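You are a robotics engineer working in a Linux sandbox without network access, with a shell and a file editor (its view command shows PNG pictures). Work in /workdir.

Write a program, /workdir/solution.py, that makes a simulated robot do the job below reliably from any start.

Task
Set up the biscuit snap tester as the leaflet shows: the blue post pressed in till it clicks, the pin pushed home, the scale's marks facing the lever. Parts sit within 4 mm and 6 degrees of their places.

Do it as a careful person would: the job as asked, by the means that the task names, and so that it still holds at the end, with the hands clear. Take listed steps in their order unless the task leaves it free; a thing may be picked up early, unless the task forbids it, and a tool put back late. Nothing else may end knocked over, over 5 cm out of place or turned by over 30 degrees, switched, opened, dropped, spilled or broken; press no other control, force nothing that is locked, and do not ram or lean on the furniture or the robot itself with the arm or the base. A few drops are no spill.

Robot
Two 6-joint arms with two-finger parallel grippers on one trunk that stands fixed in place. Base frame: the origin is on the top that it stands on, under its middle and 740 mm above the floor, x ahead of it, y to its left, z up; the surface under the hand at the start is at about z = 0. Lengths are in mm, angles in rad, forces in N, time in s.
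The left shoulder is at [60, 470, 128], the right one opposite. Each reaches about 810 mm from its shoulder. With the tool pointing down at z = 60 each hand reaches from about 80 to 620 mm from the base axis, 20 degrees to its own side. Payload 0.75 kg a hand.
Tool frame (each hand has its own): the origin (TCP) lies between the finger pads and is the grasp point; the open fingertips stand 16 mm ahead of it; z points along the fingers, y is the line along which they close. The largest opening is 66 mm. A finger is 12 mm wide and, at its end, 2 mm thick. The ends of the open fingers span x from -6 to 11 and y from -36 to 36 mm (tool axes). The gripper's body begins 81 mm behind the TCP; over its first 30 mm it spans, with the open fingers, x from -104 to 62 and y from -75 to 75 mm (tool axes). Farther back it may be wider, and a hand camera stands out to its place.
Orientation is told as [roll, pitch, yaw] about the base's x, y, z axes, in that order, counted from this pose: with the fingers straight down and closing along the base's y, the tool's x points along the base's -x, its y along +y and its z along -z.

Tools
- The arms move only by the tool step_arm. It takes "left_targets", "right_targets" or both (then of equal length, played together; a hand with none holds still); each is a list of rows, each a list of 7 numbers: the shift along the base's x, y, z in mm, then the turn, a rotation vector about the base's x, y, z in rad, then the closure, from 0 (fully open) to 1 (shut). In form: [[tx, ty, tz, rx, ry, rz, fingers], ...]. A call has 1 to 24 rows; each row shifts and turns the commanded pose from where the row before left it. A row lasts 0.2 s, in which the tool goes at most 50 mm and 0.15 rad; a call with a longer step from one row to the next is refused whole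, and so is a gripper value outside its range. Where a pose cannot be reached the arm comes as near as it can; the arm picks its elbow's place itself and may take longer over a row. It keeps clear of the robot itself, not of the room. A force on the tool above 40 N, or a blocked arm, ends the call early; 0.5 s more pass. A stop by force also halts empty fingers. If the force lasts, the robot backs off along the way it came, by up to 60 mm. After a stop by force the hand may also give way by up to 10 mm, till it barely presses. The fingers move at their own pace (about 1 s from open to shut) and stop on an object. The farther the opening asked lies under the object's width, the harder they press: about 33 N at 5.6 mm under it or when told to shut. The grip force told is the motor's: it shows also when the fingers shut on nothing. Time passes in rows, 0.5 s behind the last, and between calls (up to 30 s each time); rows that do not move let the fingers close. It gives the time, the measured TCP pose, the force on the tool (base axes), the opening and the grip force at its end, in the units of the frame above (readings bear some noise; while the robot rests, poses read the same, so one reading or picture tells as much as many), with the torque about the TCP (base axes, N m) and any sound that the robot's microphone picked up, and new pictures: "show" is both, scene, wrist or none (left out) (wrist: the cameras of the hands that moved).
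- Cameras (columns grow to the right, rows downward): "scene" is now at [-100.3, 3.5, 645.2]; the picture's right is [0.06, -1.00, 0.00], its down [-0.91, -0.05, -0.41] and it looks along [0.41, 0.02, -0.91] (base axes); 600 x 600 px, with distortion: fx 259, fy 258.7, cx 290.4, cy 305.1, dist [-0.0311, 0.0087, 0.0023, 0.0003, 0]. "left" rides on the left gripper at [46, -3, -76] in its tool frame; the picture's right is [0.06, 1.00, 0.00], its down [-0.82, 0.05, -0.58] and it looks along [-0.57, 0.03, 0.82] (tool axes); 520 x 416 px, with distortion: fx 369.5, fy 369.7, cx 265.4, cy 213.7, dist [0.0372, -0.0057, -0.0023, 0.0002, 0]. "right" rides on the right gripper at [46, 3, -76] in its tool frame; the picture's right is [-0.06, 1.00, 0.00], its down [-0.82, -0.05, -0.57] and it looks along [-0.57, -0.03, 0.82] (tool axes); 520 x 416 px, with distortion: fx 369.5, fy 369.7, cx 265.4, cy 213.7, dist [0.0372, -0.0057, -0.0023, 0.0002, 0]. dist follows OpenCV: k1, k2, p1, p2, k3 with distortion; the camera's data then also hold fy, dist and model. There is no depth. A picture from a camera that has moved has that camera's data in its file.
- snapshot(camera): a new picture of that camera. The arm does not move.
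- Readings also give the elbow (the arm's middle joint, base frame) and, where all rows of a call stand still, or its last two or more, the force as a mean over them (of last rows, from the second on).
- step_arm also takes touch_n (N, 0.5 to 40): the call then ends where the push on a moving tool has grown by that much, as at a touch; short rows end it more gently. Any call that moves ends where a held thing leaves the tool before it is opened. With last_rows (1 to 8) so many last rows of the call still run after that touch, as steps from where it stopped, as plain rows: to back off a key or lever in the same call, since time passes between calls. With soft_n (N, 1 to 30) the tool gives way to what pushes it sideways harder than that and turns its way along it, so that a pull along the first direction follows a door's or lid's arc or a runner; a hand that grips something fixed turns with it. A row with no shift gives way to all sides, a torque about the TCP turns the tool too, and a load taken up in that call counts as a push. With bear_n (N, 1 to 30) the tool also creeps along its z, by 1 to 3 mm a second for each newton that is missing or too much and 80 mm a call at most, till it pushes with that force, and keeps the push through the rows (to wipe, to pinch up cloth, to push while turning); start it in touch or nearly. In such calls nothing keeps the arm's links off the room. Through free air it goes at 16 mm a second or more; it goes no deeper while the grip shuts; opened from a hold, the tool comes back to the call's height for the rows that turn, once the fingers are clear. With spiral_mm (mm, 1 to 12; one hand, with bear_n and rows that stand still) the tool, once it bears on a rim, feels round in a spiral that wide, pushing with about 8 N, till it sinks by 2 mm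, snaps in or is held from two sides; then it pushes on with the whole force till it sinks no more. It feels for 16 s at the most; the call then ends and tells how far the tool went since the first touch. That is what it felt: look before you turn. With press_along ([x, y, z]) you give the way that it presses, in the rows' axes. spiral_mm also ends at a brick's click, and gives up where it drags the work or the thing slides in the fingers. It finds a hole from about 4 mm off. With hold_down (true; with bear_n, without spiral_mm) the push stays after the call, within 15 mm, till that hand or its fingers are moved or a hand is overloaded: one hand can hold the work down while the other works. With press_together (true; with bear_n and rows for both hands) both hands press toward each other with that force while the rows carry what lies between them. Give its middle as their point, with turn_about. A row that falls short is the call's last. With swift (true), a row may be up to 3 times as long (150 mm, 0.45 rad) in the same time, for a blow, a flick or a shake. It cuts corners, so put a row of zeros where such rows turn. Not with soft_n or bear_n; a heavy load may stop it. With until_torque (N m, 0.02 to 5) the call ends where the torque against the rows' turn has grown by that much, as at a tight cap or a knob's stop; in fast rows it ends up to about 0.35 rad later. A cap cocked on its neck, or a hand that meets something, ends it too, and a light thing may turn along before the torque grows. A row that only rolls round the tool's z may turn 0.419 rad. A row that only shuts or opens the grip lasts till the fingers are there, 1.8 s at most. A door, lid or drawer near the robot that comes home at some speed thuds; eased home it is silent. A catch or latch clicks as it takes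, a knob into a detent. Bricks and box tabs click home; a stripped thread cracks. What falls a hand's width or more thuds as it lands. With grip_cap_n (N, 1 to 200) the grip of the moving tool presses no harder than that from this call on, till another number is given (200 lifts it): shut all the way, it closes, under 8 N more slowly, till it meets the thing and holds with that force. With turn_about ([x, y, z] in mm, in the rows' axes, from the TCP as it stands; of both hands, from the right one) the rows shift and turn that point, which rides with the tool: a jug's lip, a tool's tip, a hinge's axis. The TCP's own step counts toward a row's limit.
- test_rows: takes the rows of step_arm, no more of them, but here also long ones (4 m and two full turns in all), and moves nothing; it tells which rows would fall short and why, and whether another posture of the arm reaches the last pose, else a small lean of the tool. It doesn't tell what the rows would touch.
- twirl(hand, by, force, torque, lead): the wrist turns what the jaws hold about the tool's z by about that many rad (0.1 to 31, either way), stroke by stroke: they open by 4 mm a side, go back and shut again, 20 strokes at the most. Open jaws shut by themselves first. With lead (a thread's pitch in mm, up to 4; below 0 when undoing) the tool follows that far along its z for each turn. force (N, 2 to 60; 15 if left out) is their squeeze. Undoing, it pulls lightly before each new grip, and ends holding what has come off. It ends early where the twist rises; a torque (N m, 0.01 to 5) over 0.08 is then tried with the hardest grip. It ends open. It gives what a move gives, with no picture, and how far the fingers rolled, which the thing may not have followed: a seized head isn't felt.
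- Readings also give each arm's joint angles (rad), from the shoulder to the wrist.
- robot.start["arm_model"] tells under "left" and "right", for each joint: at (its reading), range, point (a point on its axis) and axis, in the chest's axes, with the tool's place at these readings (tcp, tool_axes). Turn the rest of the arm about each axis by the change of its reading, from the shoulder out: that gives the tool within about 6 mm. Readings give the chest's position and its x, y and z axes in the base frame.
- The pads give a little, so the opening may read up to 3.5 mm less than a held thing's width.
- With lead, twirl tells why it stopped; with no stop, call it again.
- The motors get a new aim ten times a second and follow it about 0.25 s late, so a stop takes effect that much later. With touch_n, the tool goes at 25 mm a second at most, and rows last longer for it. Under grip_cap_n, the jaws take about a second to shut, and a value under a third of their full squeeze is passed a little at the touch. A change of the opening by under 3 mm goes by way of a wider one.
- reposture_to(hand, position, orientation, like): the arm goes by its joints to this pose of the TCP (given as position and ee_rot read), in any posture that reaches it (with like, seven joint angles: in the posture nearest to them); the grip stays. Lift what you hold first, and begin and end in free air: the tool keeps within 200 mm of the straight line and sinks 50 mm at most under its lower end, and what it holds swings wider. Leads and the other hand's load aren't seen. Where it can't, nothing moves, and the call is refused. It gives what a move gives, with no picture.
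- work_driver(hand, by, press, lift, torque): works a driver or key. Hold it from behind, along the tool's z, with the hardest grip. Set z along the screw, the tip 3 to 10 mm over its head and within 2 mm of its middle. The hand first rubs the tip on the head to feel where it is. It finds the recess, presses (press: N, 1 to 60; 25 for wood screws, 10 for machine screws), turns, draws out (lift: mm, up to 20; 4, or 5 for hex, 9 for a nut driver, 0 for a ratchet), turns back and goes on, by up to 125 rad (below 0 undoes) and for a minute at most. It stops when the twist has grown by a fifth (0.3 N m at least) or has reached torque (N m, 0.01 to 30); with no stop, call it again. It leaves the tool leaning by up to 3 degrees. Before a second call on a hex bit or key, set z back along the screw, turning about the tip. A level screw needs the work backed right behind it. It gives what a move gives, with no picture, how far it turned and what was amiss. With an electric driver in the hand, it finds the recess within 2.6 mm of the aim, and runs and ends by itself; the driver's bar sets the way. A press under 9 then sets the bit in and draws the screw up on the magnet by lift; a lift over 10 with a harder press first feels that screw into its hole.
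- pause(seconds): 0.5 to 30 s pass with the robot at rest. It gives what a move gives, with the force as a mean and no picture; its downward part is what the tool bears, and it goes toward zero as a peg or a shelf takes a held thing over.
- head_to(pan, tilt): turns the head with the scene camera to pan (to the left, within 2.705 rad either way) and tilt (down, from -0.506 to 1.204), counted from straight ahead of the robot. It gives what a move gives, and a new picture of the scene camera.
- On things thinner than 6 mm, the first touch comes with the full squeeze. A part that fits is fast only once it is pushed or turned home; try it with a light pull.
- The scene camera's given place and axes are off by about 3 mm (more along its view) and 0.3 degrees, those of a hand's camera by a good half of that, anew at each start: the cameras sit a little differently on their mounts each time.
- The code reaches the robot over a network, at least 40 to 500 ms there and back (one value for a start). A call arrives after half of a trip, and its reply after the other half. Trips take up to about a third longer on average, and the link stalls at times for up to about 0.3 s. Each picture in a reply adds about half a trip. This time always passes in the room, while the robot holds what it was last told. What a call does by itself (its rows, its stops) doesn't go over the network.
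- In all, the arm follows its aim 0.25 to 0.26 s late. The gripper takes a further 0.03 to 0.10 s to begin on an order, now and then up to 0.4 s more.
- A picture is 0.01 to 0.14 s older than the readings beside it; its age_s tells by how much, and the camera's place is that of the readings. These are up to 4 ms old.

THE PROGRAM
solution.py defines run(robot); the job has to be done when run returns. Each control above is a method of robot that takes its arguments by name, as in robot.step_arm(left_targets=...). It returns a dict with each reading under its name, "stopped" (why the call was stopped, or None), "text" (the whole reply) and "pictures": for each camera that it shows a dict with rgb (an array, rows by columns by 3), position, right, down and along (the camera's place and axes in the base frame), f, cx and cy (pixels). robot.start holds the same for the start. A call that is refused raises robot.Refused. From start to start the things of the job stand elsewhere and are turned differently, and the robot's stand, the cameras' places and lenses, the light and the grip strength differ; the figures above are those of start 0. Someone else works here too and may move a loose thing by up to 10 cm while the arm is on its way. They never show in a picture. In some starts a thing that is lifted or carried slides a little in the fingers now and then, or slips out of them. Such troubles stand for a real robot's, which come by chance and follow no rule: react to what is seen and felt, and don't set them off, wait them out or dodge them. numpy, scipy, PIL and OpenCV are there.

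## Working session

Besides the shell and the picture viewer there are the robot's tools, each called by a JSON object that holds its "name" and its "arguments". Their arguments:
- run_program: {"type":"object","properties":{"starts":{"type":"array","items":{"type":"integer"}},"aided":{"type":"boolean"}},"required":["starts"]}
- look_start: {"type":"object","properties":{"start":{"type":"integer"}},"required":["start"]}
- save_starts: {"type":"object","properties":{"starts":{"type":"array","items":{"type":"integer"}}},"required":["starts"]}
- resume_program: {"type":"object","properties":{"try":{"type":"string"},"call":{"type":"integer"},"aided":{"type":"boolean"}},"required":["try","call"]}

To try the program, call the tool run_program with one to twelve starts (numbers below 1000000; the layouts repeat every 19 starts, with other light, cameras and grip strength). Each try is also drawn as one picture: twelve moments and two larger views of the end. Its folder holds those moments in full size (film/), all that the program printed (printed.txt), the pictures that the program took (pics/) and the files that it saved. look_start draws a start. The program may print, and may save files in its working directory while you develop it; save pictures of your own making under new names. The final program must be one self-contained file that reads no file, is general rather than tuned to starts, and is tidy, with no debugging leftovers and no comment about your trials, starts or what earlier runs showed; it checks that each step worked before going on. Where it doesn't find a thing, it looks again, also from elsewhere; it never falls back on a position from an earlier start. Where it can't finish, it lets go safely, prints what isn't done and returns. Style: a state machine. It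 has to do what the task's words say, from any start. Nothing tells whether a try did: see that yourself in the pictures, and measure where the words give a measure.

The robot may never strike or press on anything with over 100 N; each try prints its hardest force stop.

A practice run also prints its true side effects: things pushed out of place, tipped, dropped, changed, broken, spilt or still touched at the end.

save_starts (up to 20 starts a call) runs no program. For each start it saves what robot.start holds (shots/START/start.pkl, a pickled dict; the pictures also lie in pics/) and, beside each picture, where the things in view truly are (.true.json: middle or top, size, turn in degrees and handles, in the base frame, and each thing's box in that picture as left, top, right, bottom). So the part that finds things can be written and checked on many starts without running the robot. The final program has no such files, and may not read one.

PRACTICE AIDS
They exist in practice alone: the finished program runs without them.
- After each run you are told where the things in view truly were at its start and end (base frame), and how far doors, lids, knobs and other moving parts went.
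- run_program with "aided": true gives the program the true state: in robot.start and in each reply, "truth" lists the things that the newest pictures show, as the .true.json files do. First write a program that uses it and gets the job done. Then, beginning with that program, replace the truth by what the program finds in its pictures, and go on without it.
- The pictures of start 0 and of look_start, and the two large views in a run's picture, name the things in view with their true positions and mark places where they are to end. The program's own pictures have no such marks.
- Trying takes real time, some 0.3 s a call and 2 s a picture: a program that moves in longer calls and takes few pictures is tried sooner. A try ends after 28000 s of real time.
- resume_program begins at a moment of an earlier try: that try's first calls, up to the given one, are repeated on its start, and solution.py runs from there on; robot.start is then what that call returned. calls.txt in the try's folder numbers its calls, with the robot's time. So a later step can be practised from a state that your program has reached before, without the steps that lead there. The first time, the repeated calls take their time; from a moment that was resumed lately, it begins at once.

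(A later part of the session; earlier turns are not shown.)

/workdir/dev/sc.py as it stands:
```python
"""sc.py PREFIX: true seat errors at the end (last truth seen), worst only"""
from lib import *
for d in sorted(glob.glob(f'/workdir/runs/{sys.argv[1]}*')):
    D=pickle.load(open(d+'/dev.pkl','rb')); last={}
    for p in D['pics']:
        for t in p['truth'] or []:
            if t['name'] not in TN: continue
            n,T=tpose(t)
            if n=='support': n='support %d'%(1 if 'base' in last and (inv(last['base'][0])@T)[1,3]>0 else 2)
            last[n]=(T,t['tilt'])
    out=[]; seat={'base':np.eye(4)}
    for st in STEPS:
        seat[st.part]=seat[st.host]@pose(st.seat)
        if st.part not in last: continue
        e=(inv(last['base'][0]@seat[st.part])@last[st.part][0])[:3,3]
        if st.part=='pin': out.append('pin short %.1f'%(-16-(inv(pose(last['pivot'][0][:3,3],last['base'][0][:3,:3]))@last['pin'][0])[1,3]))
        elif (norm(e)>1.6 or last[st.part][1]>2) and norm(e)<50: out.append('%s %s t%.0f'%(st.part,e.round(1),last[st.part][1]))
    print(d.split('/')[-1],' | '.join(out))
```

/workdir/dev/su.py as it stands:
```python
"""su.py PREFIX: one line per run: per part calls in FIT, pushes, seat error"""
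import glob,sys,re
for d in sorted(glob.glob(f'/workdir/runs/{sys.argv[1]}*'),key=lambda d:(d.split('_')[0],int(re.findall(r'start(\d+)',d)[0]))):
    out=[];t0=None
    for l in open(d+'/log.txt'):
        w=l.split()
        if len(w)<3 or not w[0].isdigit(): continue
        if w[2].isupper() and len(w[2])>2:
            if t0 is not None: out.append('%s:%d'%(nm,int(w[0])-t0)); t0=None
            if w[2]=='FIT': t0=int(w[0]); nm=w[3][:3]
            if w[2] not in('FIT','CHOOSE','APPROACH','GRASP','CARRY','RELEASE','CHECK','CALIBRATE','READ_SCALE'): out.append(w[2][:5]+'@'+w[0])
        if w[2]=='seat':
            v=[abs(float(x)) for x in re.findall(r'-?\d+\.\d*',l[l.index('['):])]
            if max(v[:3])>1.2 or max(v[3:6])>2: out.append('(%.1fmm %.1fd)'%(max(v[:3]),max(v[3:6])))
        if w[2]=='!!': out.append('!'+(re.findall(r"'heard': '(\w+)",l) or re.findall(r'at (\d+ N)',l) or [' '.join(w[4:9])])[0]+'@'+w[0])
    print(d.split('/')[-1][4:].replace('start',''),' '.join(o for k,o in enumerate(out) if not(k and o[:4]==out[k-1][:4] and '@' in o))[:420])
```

{"name": "run_program", "arguments": {"starts": [38,39,40,41,42,43,44,45,46,47,51,52], "aided": true}}

```text
start 38: the program ran to its end; ended at 1106 s after 510 calls; force stops 0; side effects: none; picture: runs/020_start38/film.png
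truly, at the start (base frame, mm): tester base middle [142.0, 114.0, 10.0], turned -90.0 degrees; guide post middle [254.0, 361.0, 43.0], turned -101.0 degrees; biscuit support middle [394.0, 80.0, 23.0], turned 74.0 degrees; biscuit support middle [20.0, 326.0, 23.0], turned -27.0 degrees; crumb cup middle [319.0, 475.0, 14.0], turned -33.0 degrees; scale plate middle [357.0, 176.0, 50.0], turned -26.0 degrees; finger biscuit middle [448.0, 392.0, 19.0], turned -118.0 degrees; lever arm middle [362.0, -353.0, 37.0], turned -91.0 degrees; pivot pin middle [297.0, -284.0, 34.0], turned -91.0 degrees; weight carrier middle [585.0, -231.0, 30.0], turned -54.0 degrees; large weight middle [294.0, 31.0, 6.0], turned 49.0 degrees; medium weight middle [250.0, -148.0, 6.0], turned 94.0 degrees; small weight middle [314.0, -88.0, 5.0], turned 36.0 degrees; pivot post middle [409.0, 307.0, 44.0], turned -92.0 degrees; lever holder middle [327.0, -349.0, 20.0], turned -91.0 degrees; biscuit rest middle [448.0, 392.0, 7.0], turned -118.0 degrees
truly, at the end (base frame, mm): tester base middle [142.0, 114.0, 10.0], turned -90.0 degrees; guide post middle [142.0, 46.0, 51.0], turned 90.0 degrees; biscuit support middle [173.0, 114.0, 31.0], turned 90.0 degrees; biscuit support middle [111.0, 115.0, 31.0], turned 90.0 degrees; crumb cup middle [142.0, 115.0, 22.0], turned -91.0 degrees; scale plate middle [185.0, -4.0, 58.0], turned -90.0 degrees; finger biscuit middle [143.0, 114.0, 53.0], turned 90.0 degrees; lever arm middle [143.0, 126.0, 74.0], turned -90.0 degrees; pivot pin middle [137.0, 229.0, 81.0], turned -90.0 degrees; weight carrier middle [142.0, -4.0, 105.0], turned -47.0 degrees; large weight middle [142.0, -4.0, 97.0], turned -31.0 degrees; medium weight middle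 [142.0, -5.0, 109.0], turned -110.0 degrees; small weight middle [142.0, -5.0, 120.0], turned -165.0 degrees; pivot post middle [143.0, 229.0, 52.0], turned 90.0 degrees; lever holder middle [327.0, -349.0, 20.0], turned -91.0 degrees; biscuit rest middle [448.0, 392.0, 7.0], turned -118.0 degrees
The tester is set up.
calls 510 pics 102 sim 1105.7 cpu 211 real 2133

start 39: the program ran to its end; ended at 1272 s after 547 calls; force stops 0; side effects: none; picture: runs/020_start39/film.png
truly, at the start (base frame, mm): tester base middle [294.0, 111.0, 10.0], turned -144.0 degrees; guide post middle [373.0, 427.0, 43.0], turned -85.0 degrees; biscuit support middle [212.0, 560.0, 23.0], turned -114.0 degrees; biscuit support middle [609.0, 464.0, 23.0], turned -92.0 degrees; crumb cup middle [216.0, 351.0, 14.0], turned 144.0 degrees; scale plate middle [461.0, 482.0, 50.0], turned -108.0 degrees; finger biscuit middle [366.0, 543.0, 19.0], turned -85.0 degrees; lever arm middle [441.0, -241.0, 37.0], turned -83.0 degrees; pivot pin middle [368.0, -181.0, 34.0], turned -83.0 degrees; weight carrier middle [341.0, -416.0, 30.0], turned -168.0 degrees; large weight middle [221.0, -99.0, 6.0], turned -57.0 degrees; medium weight middle [114.0, -120.0, 6.0], turned -8.0 degrees; small weight middle [126.0, -317.0, 5.0], turned -62.0 degrees; pivot post middle [404.0, 287.0, 44.0], turned 0.0 degrees; leaflet middle [604.0, 112.0, 133.0], turned -90.0 degrees; lever holder middle [406.0, -242.0, 20.0], turned -83.0 degrees
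truly, at the end (base frame, mm): tester base middle [293.0, 111.0, 10.0], turned -144.0 degrees; guide post middle [239.0, 70.0, 51.0], turned 36.0 degrees; biscuit support middle [275.0, 136.0, 31.0], turned -144.0 degrees; biscuit support middle [312.0, 86.0, 31.0], turned -144.0 degrees; crumb cup middle [293.0, 111.0, 22.0], turned -144.0 degrees; scale plate middle [224.0, 6.0, 58.0], turned -144.0 degrees; finger biscuit middle [293.0, 111.0, 53.0], turned -144.0 degrees; lever arm middle [303.0, 117.0, 74.0], turned -144.0 degrees; pivot pin middle [383.0, 183.0, 81.0], turned -144.0 degrees; weight carrier middle [199.0, 40.0, 105.0], turned -159.0 degrees; large weight middle [199.0, 40.0, 97.0], turned 159.0 degrees; medium weight middle [199.0, 39.0, 109.0], turned -131.0 degrees; small weight middle [199.0, 39.0, 120.0], turned 131.0 degrees; pivot post middle [386.0, 179.0, 52.0], turned 36.0 degrees; biscuit rest middle [366.0, 543.0, 7.0], turned -85.0 degrees; lever holder middle [406.0, -242.0, 20.0], turned -83.0 degrees
The tester is set up.
calls 547 pics 101 sim 1272.3 cpu 215 real 2566

start 40: the program ran to its end; ended at 968 s after 449 calls; force stops 0; side effects: none; picture: runs/020_start40/film.png
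truly, at the start (base frame, mm): tester base middle [225.0, -64.0, 10.0], turned -97.0 degrees; guide post middle [297.0, 243.0, 43.0], turned -63.0 degrees; biscuit support middle [356.0, 68.0, 23.0], turned 83.0 degrees; biscuit support middle [425.0, 457.0, 23.0], turned 5.0 degrees; crumb cup middle [141.0, 298.0, 14.0], turned 89.0 degrees; scale plate middle [193.0, 159.0, 50.0], turned -179.0 degrees; finger biscuit middle [341.0, 374.0, 19.0], turned -77.0 degrees; lever arm middle [369.0, -376.0, 37.0], turned -77.0 degrees; pivot pin middle [289.0, -324.0, 34.0], turned -77.0 degrees; weight carrier middle [403.0, -13.0, 30.0], turned -30.0 degrees; large weight middle [176.0, -349.0, 6.0], turned 82.0 degrees; medium weight middle [514.0, -325.0, 6.0], turned 16.0 degrees; small weight middle [575.0, -246.0, 5.0], turned 171.0 degrees; pivot post middle [275.0, 181.0, 44.0], turned -10.0 degrees; leaflet middle [574.0, 119.0, 133.0], turned -85.0 degrees; lever holder middle [334.0, -381.0, 20.0], turned -77.0 degrees
truly, at the end (base frame, mm): tester base middle [225.0, -64.0, 10.0], turned -97.0 degrees; guide post middle [218.0, -131.0, 51.0], turned -97.0 degrees; biscuit support middle [256.0, -67.0, 31.0], turned 83.0 degrees; biscuit support middle [194.0, -60.0, 31.0], turned 83.0 degrees; crumb cup middle [225.0, -63.0, 22.0], turned -97.0 degrees; scale plate middle [255.0, -186.0, 58.0], turned -97.0 degrees; finger biscuit middle [224.0, -63.0, 53.0], turned -97.0 degrees; lever arm middle [227.0, -52.0, 74.0], turned -97.0 degrees; pivot pin middle [234.0, 51.0, 81.0], turned -96.0 degrees; weight carrier middle [211.0, -182.0, 105.0], turned -6.0 degrees; large weight middle [211.0, -182.0, 97.0], turned -170.0 degrees; medium weight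 middle [211.0, -182.0, 109.0], turned 41.0 degrees; small weight middle [211.0, -183.0, 120.0], turned -117.0 degrees; pivot post middle [239.0, 51.0, 52.0], turned 83.0 degrees; lever holder middle [334.0, -381.0, 20.0], turned -77.0 degrees; biscuit rest middle [341.0, 374.0, 7.0], turned -77.0 degrees
The tester is set up.
calls 449 pics 88 sim 968.4 cpu 156 real 1991

start 41: the program ran to its end; ended at 1276 s after 543 calls; force stops 0; side effects: none; picture: runs/020_start41/film.png
truly, at the start (base frame, mm): tester base middle [205.0, 48.0, 10.0], turned 109.0 degrees; guide post middle [219.0, 288.0, 43.0], turned -127.0 degrees; biscuit support middle [369.0, 2.0, 23.0], turned 70.0 degrees; biscuit support middle [57.0, 263.0, 23.0], turned -65.0 degrees; crumb cup middle [325.0, 561.0, 14.0], turned -153.0 degrees; scale plate middle [250.0, 557.0, 50.0], turned 62.0 degrees; finger biscuit middle [260.0, 445.0, 19.0], turned -99.0 degrees; lever arm middle [354.0, -315.0, 37.0], turned -92.0 degrees; pivot pin middle [291.0, -244.0, 34.0], turned -92.0 degrees; weight carrier middle [111.0, -326.0, 30.0], turned 136.0 degrees; large weight middle [452.0, -261.0, 6.0], turned 29.0 degrees; medium weight middle [152.0, -163.0, 6.0], turned 134.0 degrees; small weight middle [209.0, -153.0, 5.0], turned -6.0 degrees; pivot post middle [360.0, 323.0, 44.0], turned -17.0 degrees; leaflet middle [523.0, 12.0, 133.0], turned -82.0 degrees; biscuit rest middle [260.0, 445.0, 7.0], turned -99.0 degrees
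truly, at the end (base frame, mm): tester base middle [205.0, 48.0, 10.0], turned 109.0 degrees; guide post middle [183.0, 113.0, 51.0], turned 109.0 degrees; biscuit support middle [176.0, 39.0, 31.0], turned -71.0 degrees; crumb cup middle [206.0, 49.0, 22.0], turned 109.0 degrees; scale plate middle [126.0, 147.0, 58.0], turned 109.0 degrees; finger biscuit middle [206.0, 48.0, 53.0], turned 109.0 degrees; lever arm middle [209.0, 37.0, 74.0], turned 109.0 degrees; pivot pin middle [247.0, -59.0, 81.0], turned 109.0 degrees; weight carrier middle [166.0, 160.0, 105.0], turned 142.0 degrees; large weight middle [167.0, 160.0, 97.0], turned 137.0 degrees; medium weight middle [166.0, 160.0, 109.0], turned 15.0 degrees; small weight middle [166.0, 159.0, 120.0], turned -53.0 degrees; pivot post middle [242.0, -61.0, 52.0], turned -71.0 degrees; biscuit rest middle [260.0, 445.0, 7.0], turned -99.0 degrees; lever holder middle [320.0, -310.0, 20.0], turned -92.0 degrees
The tester is set up.
calls 543 pics 103 sim 1275.9 cpu 193 real 2436

start 42: the program ran to its end; ended at 1018 s after 473 calls; force stops 0; side effects: none; picture: runs/020_start42/film.png
truly, at the start (base frame, mm): tester base middle [323.0, 7.0, 10.0], turned -103.0 degrees; guide post middle [329.0, 262.0, 43.0], turned -127.0 degrees; biscuit support middle [415.0, 285.0, 23.0], turned 172.0 degrees; biscuit support middle [77.0, 269.0, 23.0], turned -139.0 degrees; crumb cup middle [197.0, 318.0, 14.0], turned -134.0 degrees; scale plate middle [341.0, 321.0, 50.0], turned -139.0 degrees; finger biscuit middle [327.0, 451.0, 19.0], turned -77.0 degrees; lever arm middle [465.0, -352.0, 37.0], turned -115.0 degrees; pivot pin middle [434.0, -262.0, 34.0], turned -115.0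 degrees; weight carrier middle [139.0, -253.0, 30.0], turned -10.0 degrees; large weight middle [166.0, -98.0, 6.0], turned -151.0 degrees; medium weight middle [215.0, -218.0, 6.0], turned -132.0 degrees; small weight middle [80.0, -93.0, 5.0], turned 60.0 degrees; pivot post middle [478.0, 326.0, 44.0], turned 81.0 degrees; leaflet middle [550.0, 21.0, 133.0], turned -95.0 degrees; lever holder middle [435.0, -334.0, 20.0], turned -115.0 degrees
truly, at the end (base frame, mm): tester base middle [323.0, 7.0, 10.0], turned -103.0 degrees; guide post middle [307.0, -59.0, 51.0], turned 77.0 degrees; biscuit support middle [292.0, 14.0, 30.0], turned 77.0 degrees; biscuit support middle [353.0, 0.0, 31.0], turned 77.0 degrees; crumb cup middle [323.0, 7.0, 22.0], turned 77.0 degrees; scale plate middle [339.0, -118.0, 58.0], turned -103.0 degrees; finger biscuit middle [322.0, 7.0, 53.0], turned -103.0 degrees; lever arm middle [325.0, 18.0, 74.0], turned -103.0 degrees; pivot pin middle [343.0, 120.0, 81.0], turned -103.0 degrees; weight carrier middle [295.0, -108.0, 105.0], turned -38.0 degrees; large weight middle [295.0, -108.0, 97.0], turned 86.0 degrees; medium weight middle [295.0, -108.0, 109.0], turned -38.0 degrees; small weight middle [295.0, -109.0, 120.0], turned 39.0 degrees; pivot post middle [349.0, 119.0, 52.0], turned -103.0 degrees; biscuit rest middle [327.0, 451.0, 7.0], turned -77.0 degrees; lever holder middle [435.0, -334.0, 20.0], turned -115.0 degrees
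The tester is set up.
calls 473 pics 94 sim 1017.8 cpu 173 real 2023

start 43: the program ran to its end; ended at 1071 s after 493 calls; force stops 0; side effects: none; picture: runs/020_start43/film.png
truly, at the start (base frame, mm): tester base middle [256.0, -76.0, 10.0], turned 86.0 degrees; guide post middle [285.0, 291.0, 43.0], turned -73.0 degrees; biscuit support middle [262.0, 146.0, 23.0], turned 31.0 degrees; biscuit support middle [560.0, 203.0, 23.0], turned 16.0 degrees; crumb cup middle [419.0, 139.0, 14.0], turned -44.0 degrees; scale plate middle [592.0, 264.0, 50.0], turned 19.0 degrees; finger biscuit middle [309.0, 390.0, 19.0], turned -93.0 degrees; lever arm middle [347.0, -451.0, 37.0], turned -94.0 degrees; pivot pin middle [286.0, -379.0, 34.0], turned -94.0 degrees; weight carrier middle [232.0, -555.0, 28.0], turned -141.0 degrees; large weight middle [375.0, -183.0, 6.0], turned -87.0 degrees; medium weight middle [194.0, -465.0, 6.0], turned 175.0 degrees; small weight middle [403.0, -13.0, 5.0], turned 118.0 degrees; pivot post middle [236.0, 209.0, 44.0], turned 12.0 degrees; leaflet middle [602.0, -68.0, 133.0], turned -90.0 degrees; lever holder middle [313.0, -446.0, 20.0], turned -94.0 degrees
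truly, at the end (base frame, mm): tester base middle [256.0, -76.0, 10.0], turned 86.0 degrees; guide post middle [260.0, -8.0, 51.0], turned 86.0 degrees; biscuit support middle [225.0, -74.0, 31.0], turned 86.0 degrees; biscuit support middle [287.0, -78.0, 30.0], turned -94.0 degrees; crumb cup middle [256.0, -77.0, 22.0], turned -94.0 degrees; scale plate middle [220.0, 45.0, 58.0], turned 86.0 degrees; finger biscuit middle [255.0, -77.0, 53.0], turned -94.0 degrees; lever arm middle [255.0, -87.0, 74.0], turned 87.0 degrees; pivot pin middle [255.0, -191.0, 81.0], turned 86.0 degrees; weight carrier middle [262.0, 42.0, 105.0], turned 104.0 degrees; large weight middle [262.0, 42.0, 97.0], turned 63.0 degrees; medium weight middle [262.0, 42.0, 109.0], turned 56.0 degrees; small weight middle [262.0, 43.0, 120.0], turned -150.0 degrees; pivot post middle [249.0, -191.0, 52.0], turned -93.0 degrees; lever holder middle [313.0, -446.0, 20.0], turned -94.0 degrees; biscuit rest middle [308.0, 390.0, 7.0], turned -93.0 degrees
The tester is set up.
calls 493 pics 97 sim 1071.3 cpu 171 real 2067

start 44: the program ran to its end; ended at 984 s after 452 calls; force stops 0; side effects: none; picture: runs/020_start44/film.png
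truly, at the start (base frame, mm): tester base middle [362.0, 66.0, 10.0], turned -79.0 degrees; guide post middle [275.0, 409.0, 43.0], turned -62.0 degrees; biscuit support middle [148.0, 228.0, 23.0], turned 7.0 degrees; biscuit support middle [223.0, 194.0, 23.0], turned -145.0 degrees; crumb cup middle [92.0, 298.0, 14.0], turned -139.0 degrees; scale plate middle [357.0, 334.0, 50.0], turned -14.0 degrees; finger biscuit middle [476.0, 376.0, 19.0], turned -70.0 degrees; lever arm middle [416.0, -254.0, 37.0], turned -87.0 degrees; pivot pin middle [347.0, -189.0, 34.0], turned -87.0 degrees; weight carrier middle [305.0, -332.0, 28.0], turned 141.0 degrees; large weight middle [165.0, 84.0, 6.0], turned -50.0 degrees; medium weight middle [174.0, -219.0, 6.0], turned 34.0 degrees; small weight middle [150.0, -361.0, 5.0], turned 12.0 degrees; pivot post middle [435.0, 292.0, 44.0], turned -34.0 degrees; lever holder middle [381.0, -253.0, 20.0], turned -87.0 degrees; leaflet middle [605.0, 60.0, 133.0], turned -92.0 degrees
truly, at the end (base frame, mm): tester base middle [362.0, 66.0, 10.0], turned -79.0 degrees; guide post middle [375.0, -1.0, 51.0], turned 101.0 degrees; biscuit support middle [331.0, 60.0, 30.0], turned -79.0 degrees; crumb cup middle [362.0, 66.0, 22.0], turned 101.0 degrees; scale plate middle [428.0, -41.0, 58.0], turned -79.0 degrees; finger biscuit middle [361.0, 66.0, 53.0], turned 102.0 degrees; lever arm middle [359.0, 77.0, 74.0], turned -79.0 degrees; pivot pin middle [334.0, 178.0, 81.0], turned -79.0 degrees; weight carrier middle [385.0, -51.0, 105.0], turned 65.0 degrees; large weight middle [384.0, -51.0, 97.0], turned -68.0 degrees; medium weight middle [385.0, -51.0, 109.0], turned -104.0 degrees; small weight middle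 [385.0, -51.0, 120.0], turned 161.0 degrees; pivot post middle [339.0, 179.0, 52.0], turned -78.0 degrees; biscuit rest middle [476.0, 376.0, 7.0], turned -70.0 degrees; lever holder middle [381.0, -253.0, 20.0], turned -87.0 degrees
The tester is set up.
calls 452 pics 89 sim 983.7 cpu 177 real 2081

start 45: the program ran to its end; ended at 1287 s after 591 calls; force stops 0; side effects: none; picture: runs/020_start45/film.png
truly, at the start (base frame, mm): tester base middle [287.0, 62.0, 10.0], turned 87.0 degrees; guide post middle [139.0, 182.0, 8.0], turned -124.0 degrees; biscuit support middle [392.0, 282.0, 23.0], turned -85.0 degrees; biscuit support middle [82.0, 247.0, 23.0], turned 161.0 degrees; crumb cup middle [331.0, 421.0, 14.0], turned -15.0 degrees; scale plate middle [429.0, 350.0, 50.0], turned -130.0 degrees; finger biscuit middle [266.0, 339.0, 19.0], turned -91.0 degrees; lever arm middle [309.0, -415.0, 37.0], turned -96.0 degrees; pivot pin middle [252.0, -340.0, 34.0], turned -96.0 degrees; weight carrier middle [76.0, -177.0, 30.0], turned -19.0 degrees; large weight middle [106.0, -329.0, 6.0], turned -160.0 degrees; medium weight middle [332.0, -207.0, 6.0], turned 144.0 degrees; small weight middle [403.0, -144.0, 5.0], turned 35.0 degrees; pivot post middle [210.0, 213.0, 13.0], turned 51.0 degrees; leaflet middle [552.0, -83.0, 133.0], turned -86.0 degrees; biscuit rest middle [266.0, 339.0, 7.0], turned -91.0 degrees
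truly, at the end (base frame, mm): tester base middle [287.0, 62.0, 10.0], turned 87.0 degrees; guide post middle [290.0, 130.0, 51.0], turned 87.0 degrees; biscuit support middle [255.0, 64.0, 31.0], turned -93.0 degrees; crumb cup middle [287.0, 62.0, 22.0], turned -93.0 degrees; scale plate middle [249.0, 183.0, 58.0], turned 87.0 degrees; finger biscuit middle [287.0, 63.0, 53.0], turned -93.0 degrees; lever arm middle [286.0, 50.0, 74.0], turned 87.0 degrees; pivot pin middle [285.0, -54.0, 81.0], turned 87.0 degrees; weight carrier middle [294.0, 179.0, 105.0], turned -105.0 degrees; large weight middle [294.0, 180.0, 97.0], turned -85.0 degrees; medium weight middle [294.0, 180.0, 109.0], turned 145.0 degrees; small weight middle [294.0, 179.0, 120.0], turned -99.0 degrees; pivot post middle [280.0, -53.0, 52.0], turned 87.0 degrees; lever holder middle [275.0, -408.0, 20.0], turned -96.0 degrees; biscuit rest middle [266.0, 339.0, 7.0], turned -91.0 degrees
The tester is set up.
calls 591 pics 112 sim 1287.3 cpu 226 real 2581

start 46: the program ran to its end; ended at 1193 s after 463 calls; force stops 0; side effects: none; picture: runs/020_start46/film.png
truly, at the start (base frame, mm): tester base middle [234.0, 11.0, 10.0], turned 148.0 degrees; guide post middle [418.0, 279.0, 43.0], turned -104.0 degrees; biscuit support middle [370.0, 188.0, 23.0], turned 121.0 degrees; biscuit support middle [297.0, 213.0, 23.0], turned 151.0 degrees; crumb cup middle [63.0, 254.0, 14.0], turned -137.0 degrees; scale plate middle [339.0, 290.0, 50.0], turned 34.0 degrees; finger biscuit middle [376.0, 422.0, 19.0], turned -61.0 degrees; lever arm middle [488.0, -350.0, 37.0], turned -74.0 degrees; pivot pin middle [406.0, -302.0, 34.0], turned -74.0 degrees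; weight carrier middle [241.0, -402.0, 30.0], turned -5.0 degrees; large weight middle [245.0, -199.0, 6.0], turned 79.0 degrees; medium weight middle [292.0, -299.0, 6.0], turned -12.0 degrees; small weight middle [443.0, -129.0, 5.0], turned -4.0 degrees; pivot post middle [239.0, 326.0, 44.0], turned 40.0 degrees; leaflet middle [600.0, 50.0, 133.0], turned -90.0 degrees; biscuit rest middle [376.0, 422.0, 7.0], turned -61.0 degrees
truly, at the end (base frame, mm): tester base middle [234.0, 11.0, 10.0], turned 148.0 degrees; guide post middle [176.0, 46.0, 51.0], turned 149.0 degrees; biscuit support middle [218.0, -16.0, 31.0], turned -32.0 degrees; biscuit support middle [250.0, 37.0, 30.0], turned -32.0 degrees; crumb cup middle [234.0, 11.0, 22.0], turned -32.0 degrees; scale plate middle [111.0, 35.0, 58.0], turned 149.0 degrees; finger biscuit middle [234.0, 9.0, 53.0], turned -32.0 degrees; lever arm middle [244.0, 5.0, 74.0], turned 149.0 degrees; pivot pin middle [335.0, -45.0, 81.0], turned 147.0 degrees; weight carrier middle [133.0, 72.0, 105.0], turned -90.0 degrees; large weight middle [133.0, 72.0, 97.0], turned -12.0 degrees; medium weight middle [133.0, 72.0, 109.0], turned -65.0 degrees; small weight middle [132.0, 72.0, 120.0], turned 89.0 degrees; pivot post middle [332.0, -50.0, 52.0], turned 148.0 degrees; biscuit rest middle [376.0, 422.0, 7.0], turned -61.0 degrees; lever holder middle [453.0, -356.0, 20.0], turned -74.0 degrees
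The tester is set up.
calls 463 pics 94 sim 1192.4 cpu 195 real 2268

start 47: the program ran to its end; ended at 1051 s after 509 calls; force stops 0; side effects: none; picture: runs/020_start47/film.png
truly, at the start (base frame, mm): tester base middle [403.0, 21.0, 10.0], turned -92.0 degrees; guide post middle [344.0, 378.0, 43.0], turned -75.0 degrees; biscuit support middle [194.0, 18.0, 23.0], turned 64.0 degrees; biscuit support middle [519.0, 430.0, 23.0], turned 78.0 degrees; crumb cup middle [437.0, 347.0, 14.0], turned 166.0 degrees; scale plate middle [373.0, 265.0, 50.0], turned 2.0 degrees; finger biscuit middle [220.0, 384.0, 19.0], turned -73.0 degrees; lever arm middle [424.0, -304.0, 37.0], turned -87.0 degrees; pivot pin middle [356.0, -238.0, 34.0], turned -87.0 degrees; weight carrier middle [174.0, -178.0, 30.0], turned -9.0 degrees; large weight middle [239.0, -52.0, 6.0], turned -78.0 degrees; medium weight middle [180.0, 81.0, 6.0], turned -83.0 degrees; small weight middle [145.0, -29.0, 5.0], turned -75.0 degrees; pivot post middle [288.0, 216.0, 44.0], turned 70.0 degrees; biscuit rest middle [220.0, 384.0, 7.0], turned -73.0 degrees; leaflet middle [611.0, 77.0, 133.0], turned -90.0 degrees
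truly, at the end (base frame, mm): tester base middle [403.0, 21.0, 10.0], turned -92.0 degrees; guide post middle [400.0, -47.0, 51.0], turned -92.0 degrees; biscuit support middle [372.0, 22.0, 30.0], turned 88.0 degrees; crumb cup middle [403.0, 21.0, 22.0], turned 88.0 degrees; scale plate middle [443.0, -98.0, 58.0], turned -92.0 degrees; finger biscuit middle [403.0, 21.0, 53.0], turned 88.0 degrees; lever arm middle [403.0, 33.0, 74.0], turned -92.0 degrees; pivot pin middle [401.0, 136.0, 81.0], turned -91.0 degrees; weight carrier middle [398.0, -98.0, 105.0], turned -79.0 degrees; large weight middle [397.0, -98.0, 97.0], turned 37.0 degrees; medium weight middle [398.0, -98.0, 109.0], turned -153.0 degrees; small weight middle [398.0, -98.0, 120.0], turned 1.0 degrees; pivot post middle [407.0, 136.0, 52.0], turned 88.0 degrees; biscuit rest middle [220.0, 384.0, 7.0], turned -73.0 degrees; lever holder middle [389.0, -302.0, 20.0], turned -87.0 degrees
The tester is set up.
calls 509 pics 99 sim 1050.8 cpu 175 real 2109

start 51: the program ran to its end; ended at 1045 s after 470 calls; force stops 0; side effects: none; picture: runs/020_start51/film.png
truly, at the start (base frame, mm): tester base middle [314.0, -30.0, 10.0], turned -88.0 degrees; guide post middle [290.0, 183.0, 43.0], turned -67.0 degrees; biscuit support middle [439.0, 248.0, 23.0], turned -13.0 degrees; biscuit support middle [383.0, 228.0, 23.0], turned -55.0 degrees; crumb cup middle [21.0, 293.0, 14.0], turned 6.0 degrees; scale plate middle [439.0, -16.0, 50.0], turned -156.0 degrees; finger biscuit middle [395.0, 347.0, 19.0], turned -96.0 degrees; lever arm middle [288.0, -358.0, 37.0], turned -73.0 degrees; pivot pin middle [206.0, -311.0, 34.0], turned -73.0 degrees; weight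 carrier middle [199.0, -460.0, 28.0], turned 113.0 degrees; large weight middle [152.0, -89.0, 6.0], turned -47.0 degrees; medium weight middle [547.0, -224.0, 6.0], turned 125.0 degrees; small weight middle [167.0, -162.0, 5.0], turned 92.0 degrees; pivot post middle [220.0, 246.0, 44.0], turned 111.0 degrees; lever holder middle [254.0, -365.0, 20.0], turned -73.0 degrees; leaflet middle [605.0, 76.0, 133.0], turned -93.0 degrees
truly, at the end (base frame, mm): tester base middle [315.0, -29.0, 10.0], turned -88.0 degrees; guide post middle [317.0, -98.0, 51.0], turned -88.0 degrees; biscuit support middle [284.0, -31.0, 31.0], turned 92.0 degrees; biscuit support middle [345.0, -28.0, 31.0], turned -88.0 degrees; crumb cup middle [314.0, -29.0, 22.0], turned -88.0 degrees; scale plate middle [363.0, -146.0, 58.0], turned -88.0 degrees; finger biscuit middle [315.0, -30.0, 53.0], turned -88.0 degrees; lever arm middle [314.0, -18.0, 74.0], turned -88.0 degrees; pivot pin middle [305.0, 85.0, 81.0], turned -87.0 degrees; weight carrier middle [317.0, -149.0, 105.0], turned 3.0 degrees; large weight middle [317.0, -149.0, 97.0], turned 117.0 degrees; medium weight middle [317.0, -149.0, 109.0], turned 150.0 degrees; small weight middle [317.0, -149.0, 120.0], turned 7.0 degrees; pivot post middle [310.0, 85.0, 52.0], turned 92.0 degrees; lever holder middle [254.0, -365.0, 20.0], turned -73.0 degrees; biscuit rest middle [395.0, 347.0, 7.0], turned -96.0 degrees
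The tester is set up.
calls 470 pics 95 sim 1044.7 cpu 188 real 2092

start 52: the program ran to its end; ended at 1058 s after 513 calls; force stops 0; side effects: none; picture: runs/020_start52/film.png
truly, at the start (base frame, mm): tester base middle [363.0, 45.0, 10.0], turned 110.0 degrees; guide post middle [203.0, 175.0, 43.0], turned -71.0 degrees; biscuit support middle [287.0, 298.0, 23.0], turned 132.0 degrees; biscuit support middle [385.0, 253.0, 23.0], turned -65.0 degrees; crumb cup middle [220.0, 369.0, 14.0], turned -83.0 degrees; scale plate middle [74.0, 307.0, 50.0], turned -169.0 degrees; finger biscuit middle [448.0, 384.0, 19.0], turned -96.0 degrees; lever arm middle [382.0, -339.0, 37.0], turned -88.0 degrees; pivot pin middle [314.0, -272.0, 34.0], turned -88.0 degrees; weight carrier middle [230.0, -249.0, 30.0], turned -22.0 degrees; large weight middle [194.0, -21.0, 6.0], turned -53.0 degrees; medium weight middle [467.0, -290.0, 6.0], turned 68.0 degrees; small weight middle [106.0, 41.0, 5.0], turned 146.0 degrees; pivot post middle [457.0, 250.0, 44.0], turned 28.0 degrees; biscuit rest middle [448.0, 384.0, 7.0], turned -96.0 degrees; leaflet middle [594.0, 23.0, 133.0], turned -88.0 degrees
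truly, at the end (base frame, mm): tester base middle [363.0, 45.0, 10.0], turned 110.0 degrees; guide post middle [340.0, 109.0, 51.0], turned -70.0 degrees; biscuit support middle [392.0, 55.0, 31.0], turned -70.0 degrees; biscuit support middle [334.0, 34.0, 31.0], turned -70.0 degrees; crumb cup middle [364.0, 44.0, 22.0], turned 110.0 degrees; scale plate middle [281.0, 140.0, 58.0], turned 110.0 degrees; finger biscuit middle [363.0, 44.0, 53.0], turned -70.0 degrees; lever arm middle [368.0, 33.0, 74.0], turned 110.0 degrees; pivot pin middle [408.0, -62.0, 81.0], turned 110.0 degrees; weight carrier middle [323.0, 155.0, 105.0], turned 171.0 degrees; large weight middle [324.0, 155.0, 97.0], turned 86.0 degrees; medium weight middle [323.0, 155.0, 109.0], turned -104.0 degrees; small weight middle [323.0, 155.0, 120.0], turned -78.0 degrees; pivot post middle [403.0, -63.0, 52.0], turned -70.0 degrees; lever holder middle [347.0, -336.0, 20.0], turned -88.0 degrees; biscuit rest middle [448.0, 383.0, 7.0], turned -96.0 degrees
The tester is set up.
calls 513 pics 100 sim 1058.3 cpu 186 real 2067
```

```bash
cd /workdir && rm -rf runs/*/pics; sed -i "s/if w\[2\]=='!!': out/if w[2]=='!!' and 'every row is in' not in l: out/" dev/su.py; python3 dev/su.py 020; cd dev; python3 sc.py 020
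```

```text
38 SURVE@0 SEEK@7 cup:10 sup:9 sup:10 gui:10 !snap@181 piv:10 bis:4 lev:20 SET_D@263 pin:19 sca:11 car:9 lar:20 med:29 sma:20 FINIS@505
39 SURVE@0 cup:10 sup:10 sup:8 gui:16 !snap@151 piv:9 bis:4 lev:21 SET_D@235 pin:16 sca:11 car:10 lar:37 SET_D@399 lar:37 med:19 sma:22 FINIS@543
40 SURVE@0 cup:9 sup:10 sup:11 gui:12 !snap@155 piv:12 bis:8 lev:18 pin:16 sca:8 car:8 lar:29 SEEK@379 med:19 sma:11 FINIS@445
41 SURVE@0 cup:11 sup:14 sup:9 gui:9 !snap@156 piv:12 bis:7 !stopped in row 1 (right@208 RECOV@208 SEEK@211 lev:15 (1.3mm 0.5d) pin:28 (1.9mm 0.8d) pin:3 sca:9 SET_D@359 car:11 SET_D@419 lar:24 med:14 sma:16 FINIS@538
42 SURVE@0 cup:10 sup:9 sup:10 gui:11 !snap@149 piv:12 bis:6 lev:16 pin:21 SET_D@273 sca:16 car:10 lar:19 med:18 sma:19 FINIS@469
43 SURVE@0 cup:9 sup:10 sup:13 gui:11 SET_D@137 !snap@173 piv:9 bis:7 lev:16 pin:23 (1.7mm 0.8d) pin:5 sca:10 car:9 lar:20 !None {'right hand would fall@405 !stopped in row 5 (right@417 RECOV@417 SEEK@420 med:16 sma:13 FINIS@489
44 SURVE@0 cup:9 sup:10 sup:10 gui:11 !snap@146 piv:11 bis:4 lev:14 SET_D@223 pin:16 sca:10 car:12 lar:32 med:20 !None {'right hand would fall@417 sma:9 FINIS@447
45 SURVE@0 cup:8 sup:9 sup:10 SET_D@101 gui:11 SET_D@157 !snap@198 piv:11 bis:8 lev:18 pin:20 (1.9mm 0.1d) pin:5 sca:8 car:10 SET_D@410 lar:20 SET_D@476 med:19 SET_D@543 sma:12 FINIS@586
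46 SURVE@0 cup:9 sup:11 sup:8 gui:10 !snap@148 piv:11 bis:5 lev:18 SET_D@232 pin:20 sca:9 car:11 lar:22 med:15 sma:17 FINIS@459
47 SURVE@0 cup:12 sup:14 sup:10 gui:12 !snap@155 piv:9 bis:6 lev:20 (1.3mm 0.3d) SET_D@242 pin:23 SET_D@313 sca:10 car:9 lar:44 med:18 sma:12 FINIS@505
51 SURVE@0 cup:11 sup:7 sup:10 gui:9 !snap@145 piv:11 bis:7 lev:20 !pop@253 !snap@254 pin:22 (4.1mm 0.4d) pin:6 sca:8 SET_D@327 car:9 lar:24 med:14 sma:15 FINIS@466
52 SURVE@0 cup:11 sup:10 sup:9 gui:9 !snap@147 piv:12 bis:4 lev:18 SET_D@228 pin:22 sca:12 SET_D@327 !None {'left hand would fall@336 car:9 lar:21 SET_D@424 med:16 sma:19 FINIS@509
020_start38 pin short 1.0 | carrier [ 0.  0. -2.] t1 | large [ 0.  0. -2.] t1 | medium [ 1.  0. -2.] t1 | small [ 1.   0.  -2.3] t1
020_start39 pin short -0.0 | carrier [-0.2  2.2 -2. ] t1 | large [-0.2  2.2 -2. ] t1 | medium [ 0.4  3.  -2. ] t1 | small [ 0.4  3.  -2.3] t1
020_start40 pin short -0.0 | carrier [ 0.8  0.5 -2. ] t1 | large [ 0.8  0.5 -2. ] t1 | medium [ 0.8  0.5 -2. ] t1 | small [ 1.8  0.6 -2.3] t1
020_start41 pin short 0.4 | scale [ 1.3 -1.5  0. ] t0 | carrier [ 0.6  0.4 -2. ] t1 | large [ 0.3 -0.5 -2. ] t1 | medium [ 0.6  0.4 -2. ] t1 | small [-0.4  0.7 -2.3] t1
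020_start42 pin short 1.1 | carrier [ 0.4 -1.4 -2. ] t1 | large [ 0.4 -1.4 -2. ] t1 | medium [ 0.4 -1.4 -2. ] t1 | small [ 1.3 -1.2 -2.3] t1
020_start43 pin short 1.0 | carrier [ 0.1  2.2 -2. ] t1 | large [ 0.1  2.2 -2. ] t1 | medium [ 0.1  2.2 -2. ] t1 | small [ 1.1  2.3 -2.3] t1
020_start44 pin short 0.1 | carrier [ 1.2  0.3 -2. ] t1 | large [ 1.  -0.7 -2. ] t1 | medium [ 1.2  0.3 -2. ] t1 | small [ 1.2  0.3 -2.3] t1
020_start45 pin short 0.0 | carrier [-0.8 -0.9 -2. ] t1 | large [ 0.2 -0.8 -2. ] t1 | medium [ 0.2 -0.8 -2. ] t1 | small [-0.8 -0.9 -2.3] t1
020_start46 biscuit [-1.1  1.7  0. ] t0 | pin short 0.8 | carrier [-0.   1.8 -2. ] t1 | large [-0.   1.8 -2. ] t1 | medium [-0.   1.8 -2. ] t1 | small [ 0.8  2.3 -2.3] t1
020_start47 pin short 1.0 | carrier [ 1.1 -0.8 -2. ] t1 | large [ 1.1 -1.8 -2. ] t1 | medium [ 1.1 -0.8 -2. ] t1 | small [ 1.1 -0.8 -2.3] t1
020_start51 pin short -0.0 | carrier [ 2.  -2.2 -2. ] t1 | large [ 2.  -2.2 -2. ] t1 | medium [ 2.  -2.2 -2. ] t1 | small [ 2.  -2.2 -2.3] t1
020_start52 lever [-1.5 -0.6  0. ] t1 | pin short 0.0 | carrier [-1. -0. -2.] t1 | large [-1.3 -1.  -2. ] t1 | medium [-1. -0. -2.] t1 | small [-1.  -0.  -2.3] t1
```

```bash
cd /workdir && ls && wc -l src/* && ls runs | tail -30
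```

```text
data
dev
pics
runs
shots
solution.py
src
start0
    93 src/10_math.py
    65 src/15_kinematics.py
   157 src/20_shapes.py
    59 src/21_models.py
   143 src/22_parts.py
   231 src/30_vision.py
    70 src/40_belief.py
    83 src/45_world.py
   263 src/50_arm.py
   128 src/60_plan.py
   111 src/70_eyes.py
   125 src/75_search.py
   216 src/78_fit.py
   381 src/80_job.py
  2125 total
016_start33
017_start11
017_start12
017_start15
017_start18
017_start19
017_start2
017_start28
017_start33
018_start11
018_start12
019_start16
019_start18
019_start19
019_start2
019_start28
019_start33
019_start4
020_start38
020_start39
020_start40
020_start41
020_start42
020_start43
020_start44
020_start45
020_start46
020_start47
020_start51
020_start52
```

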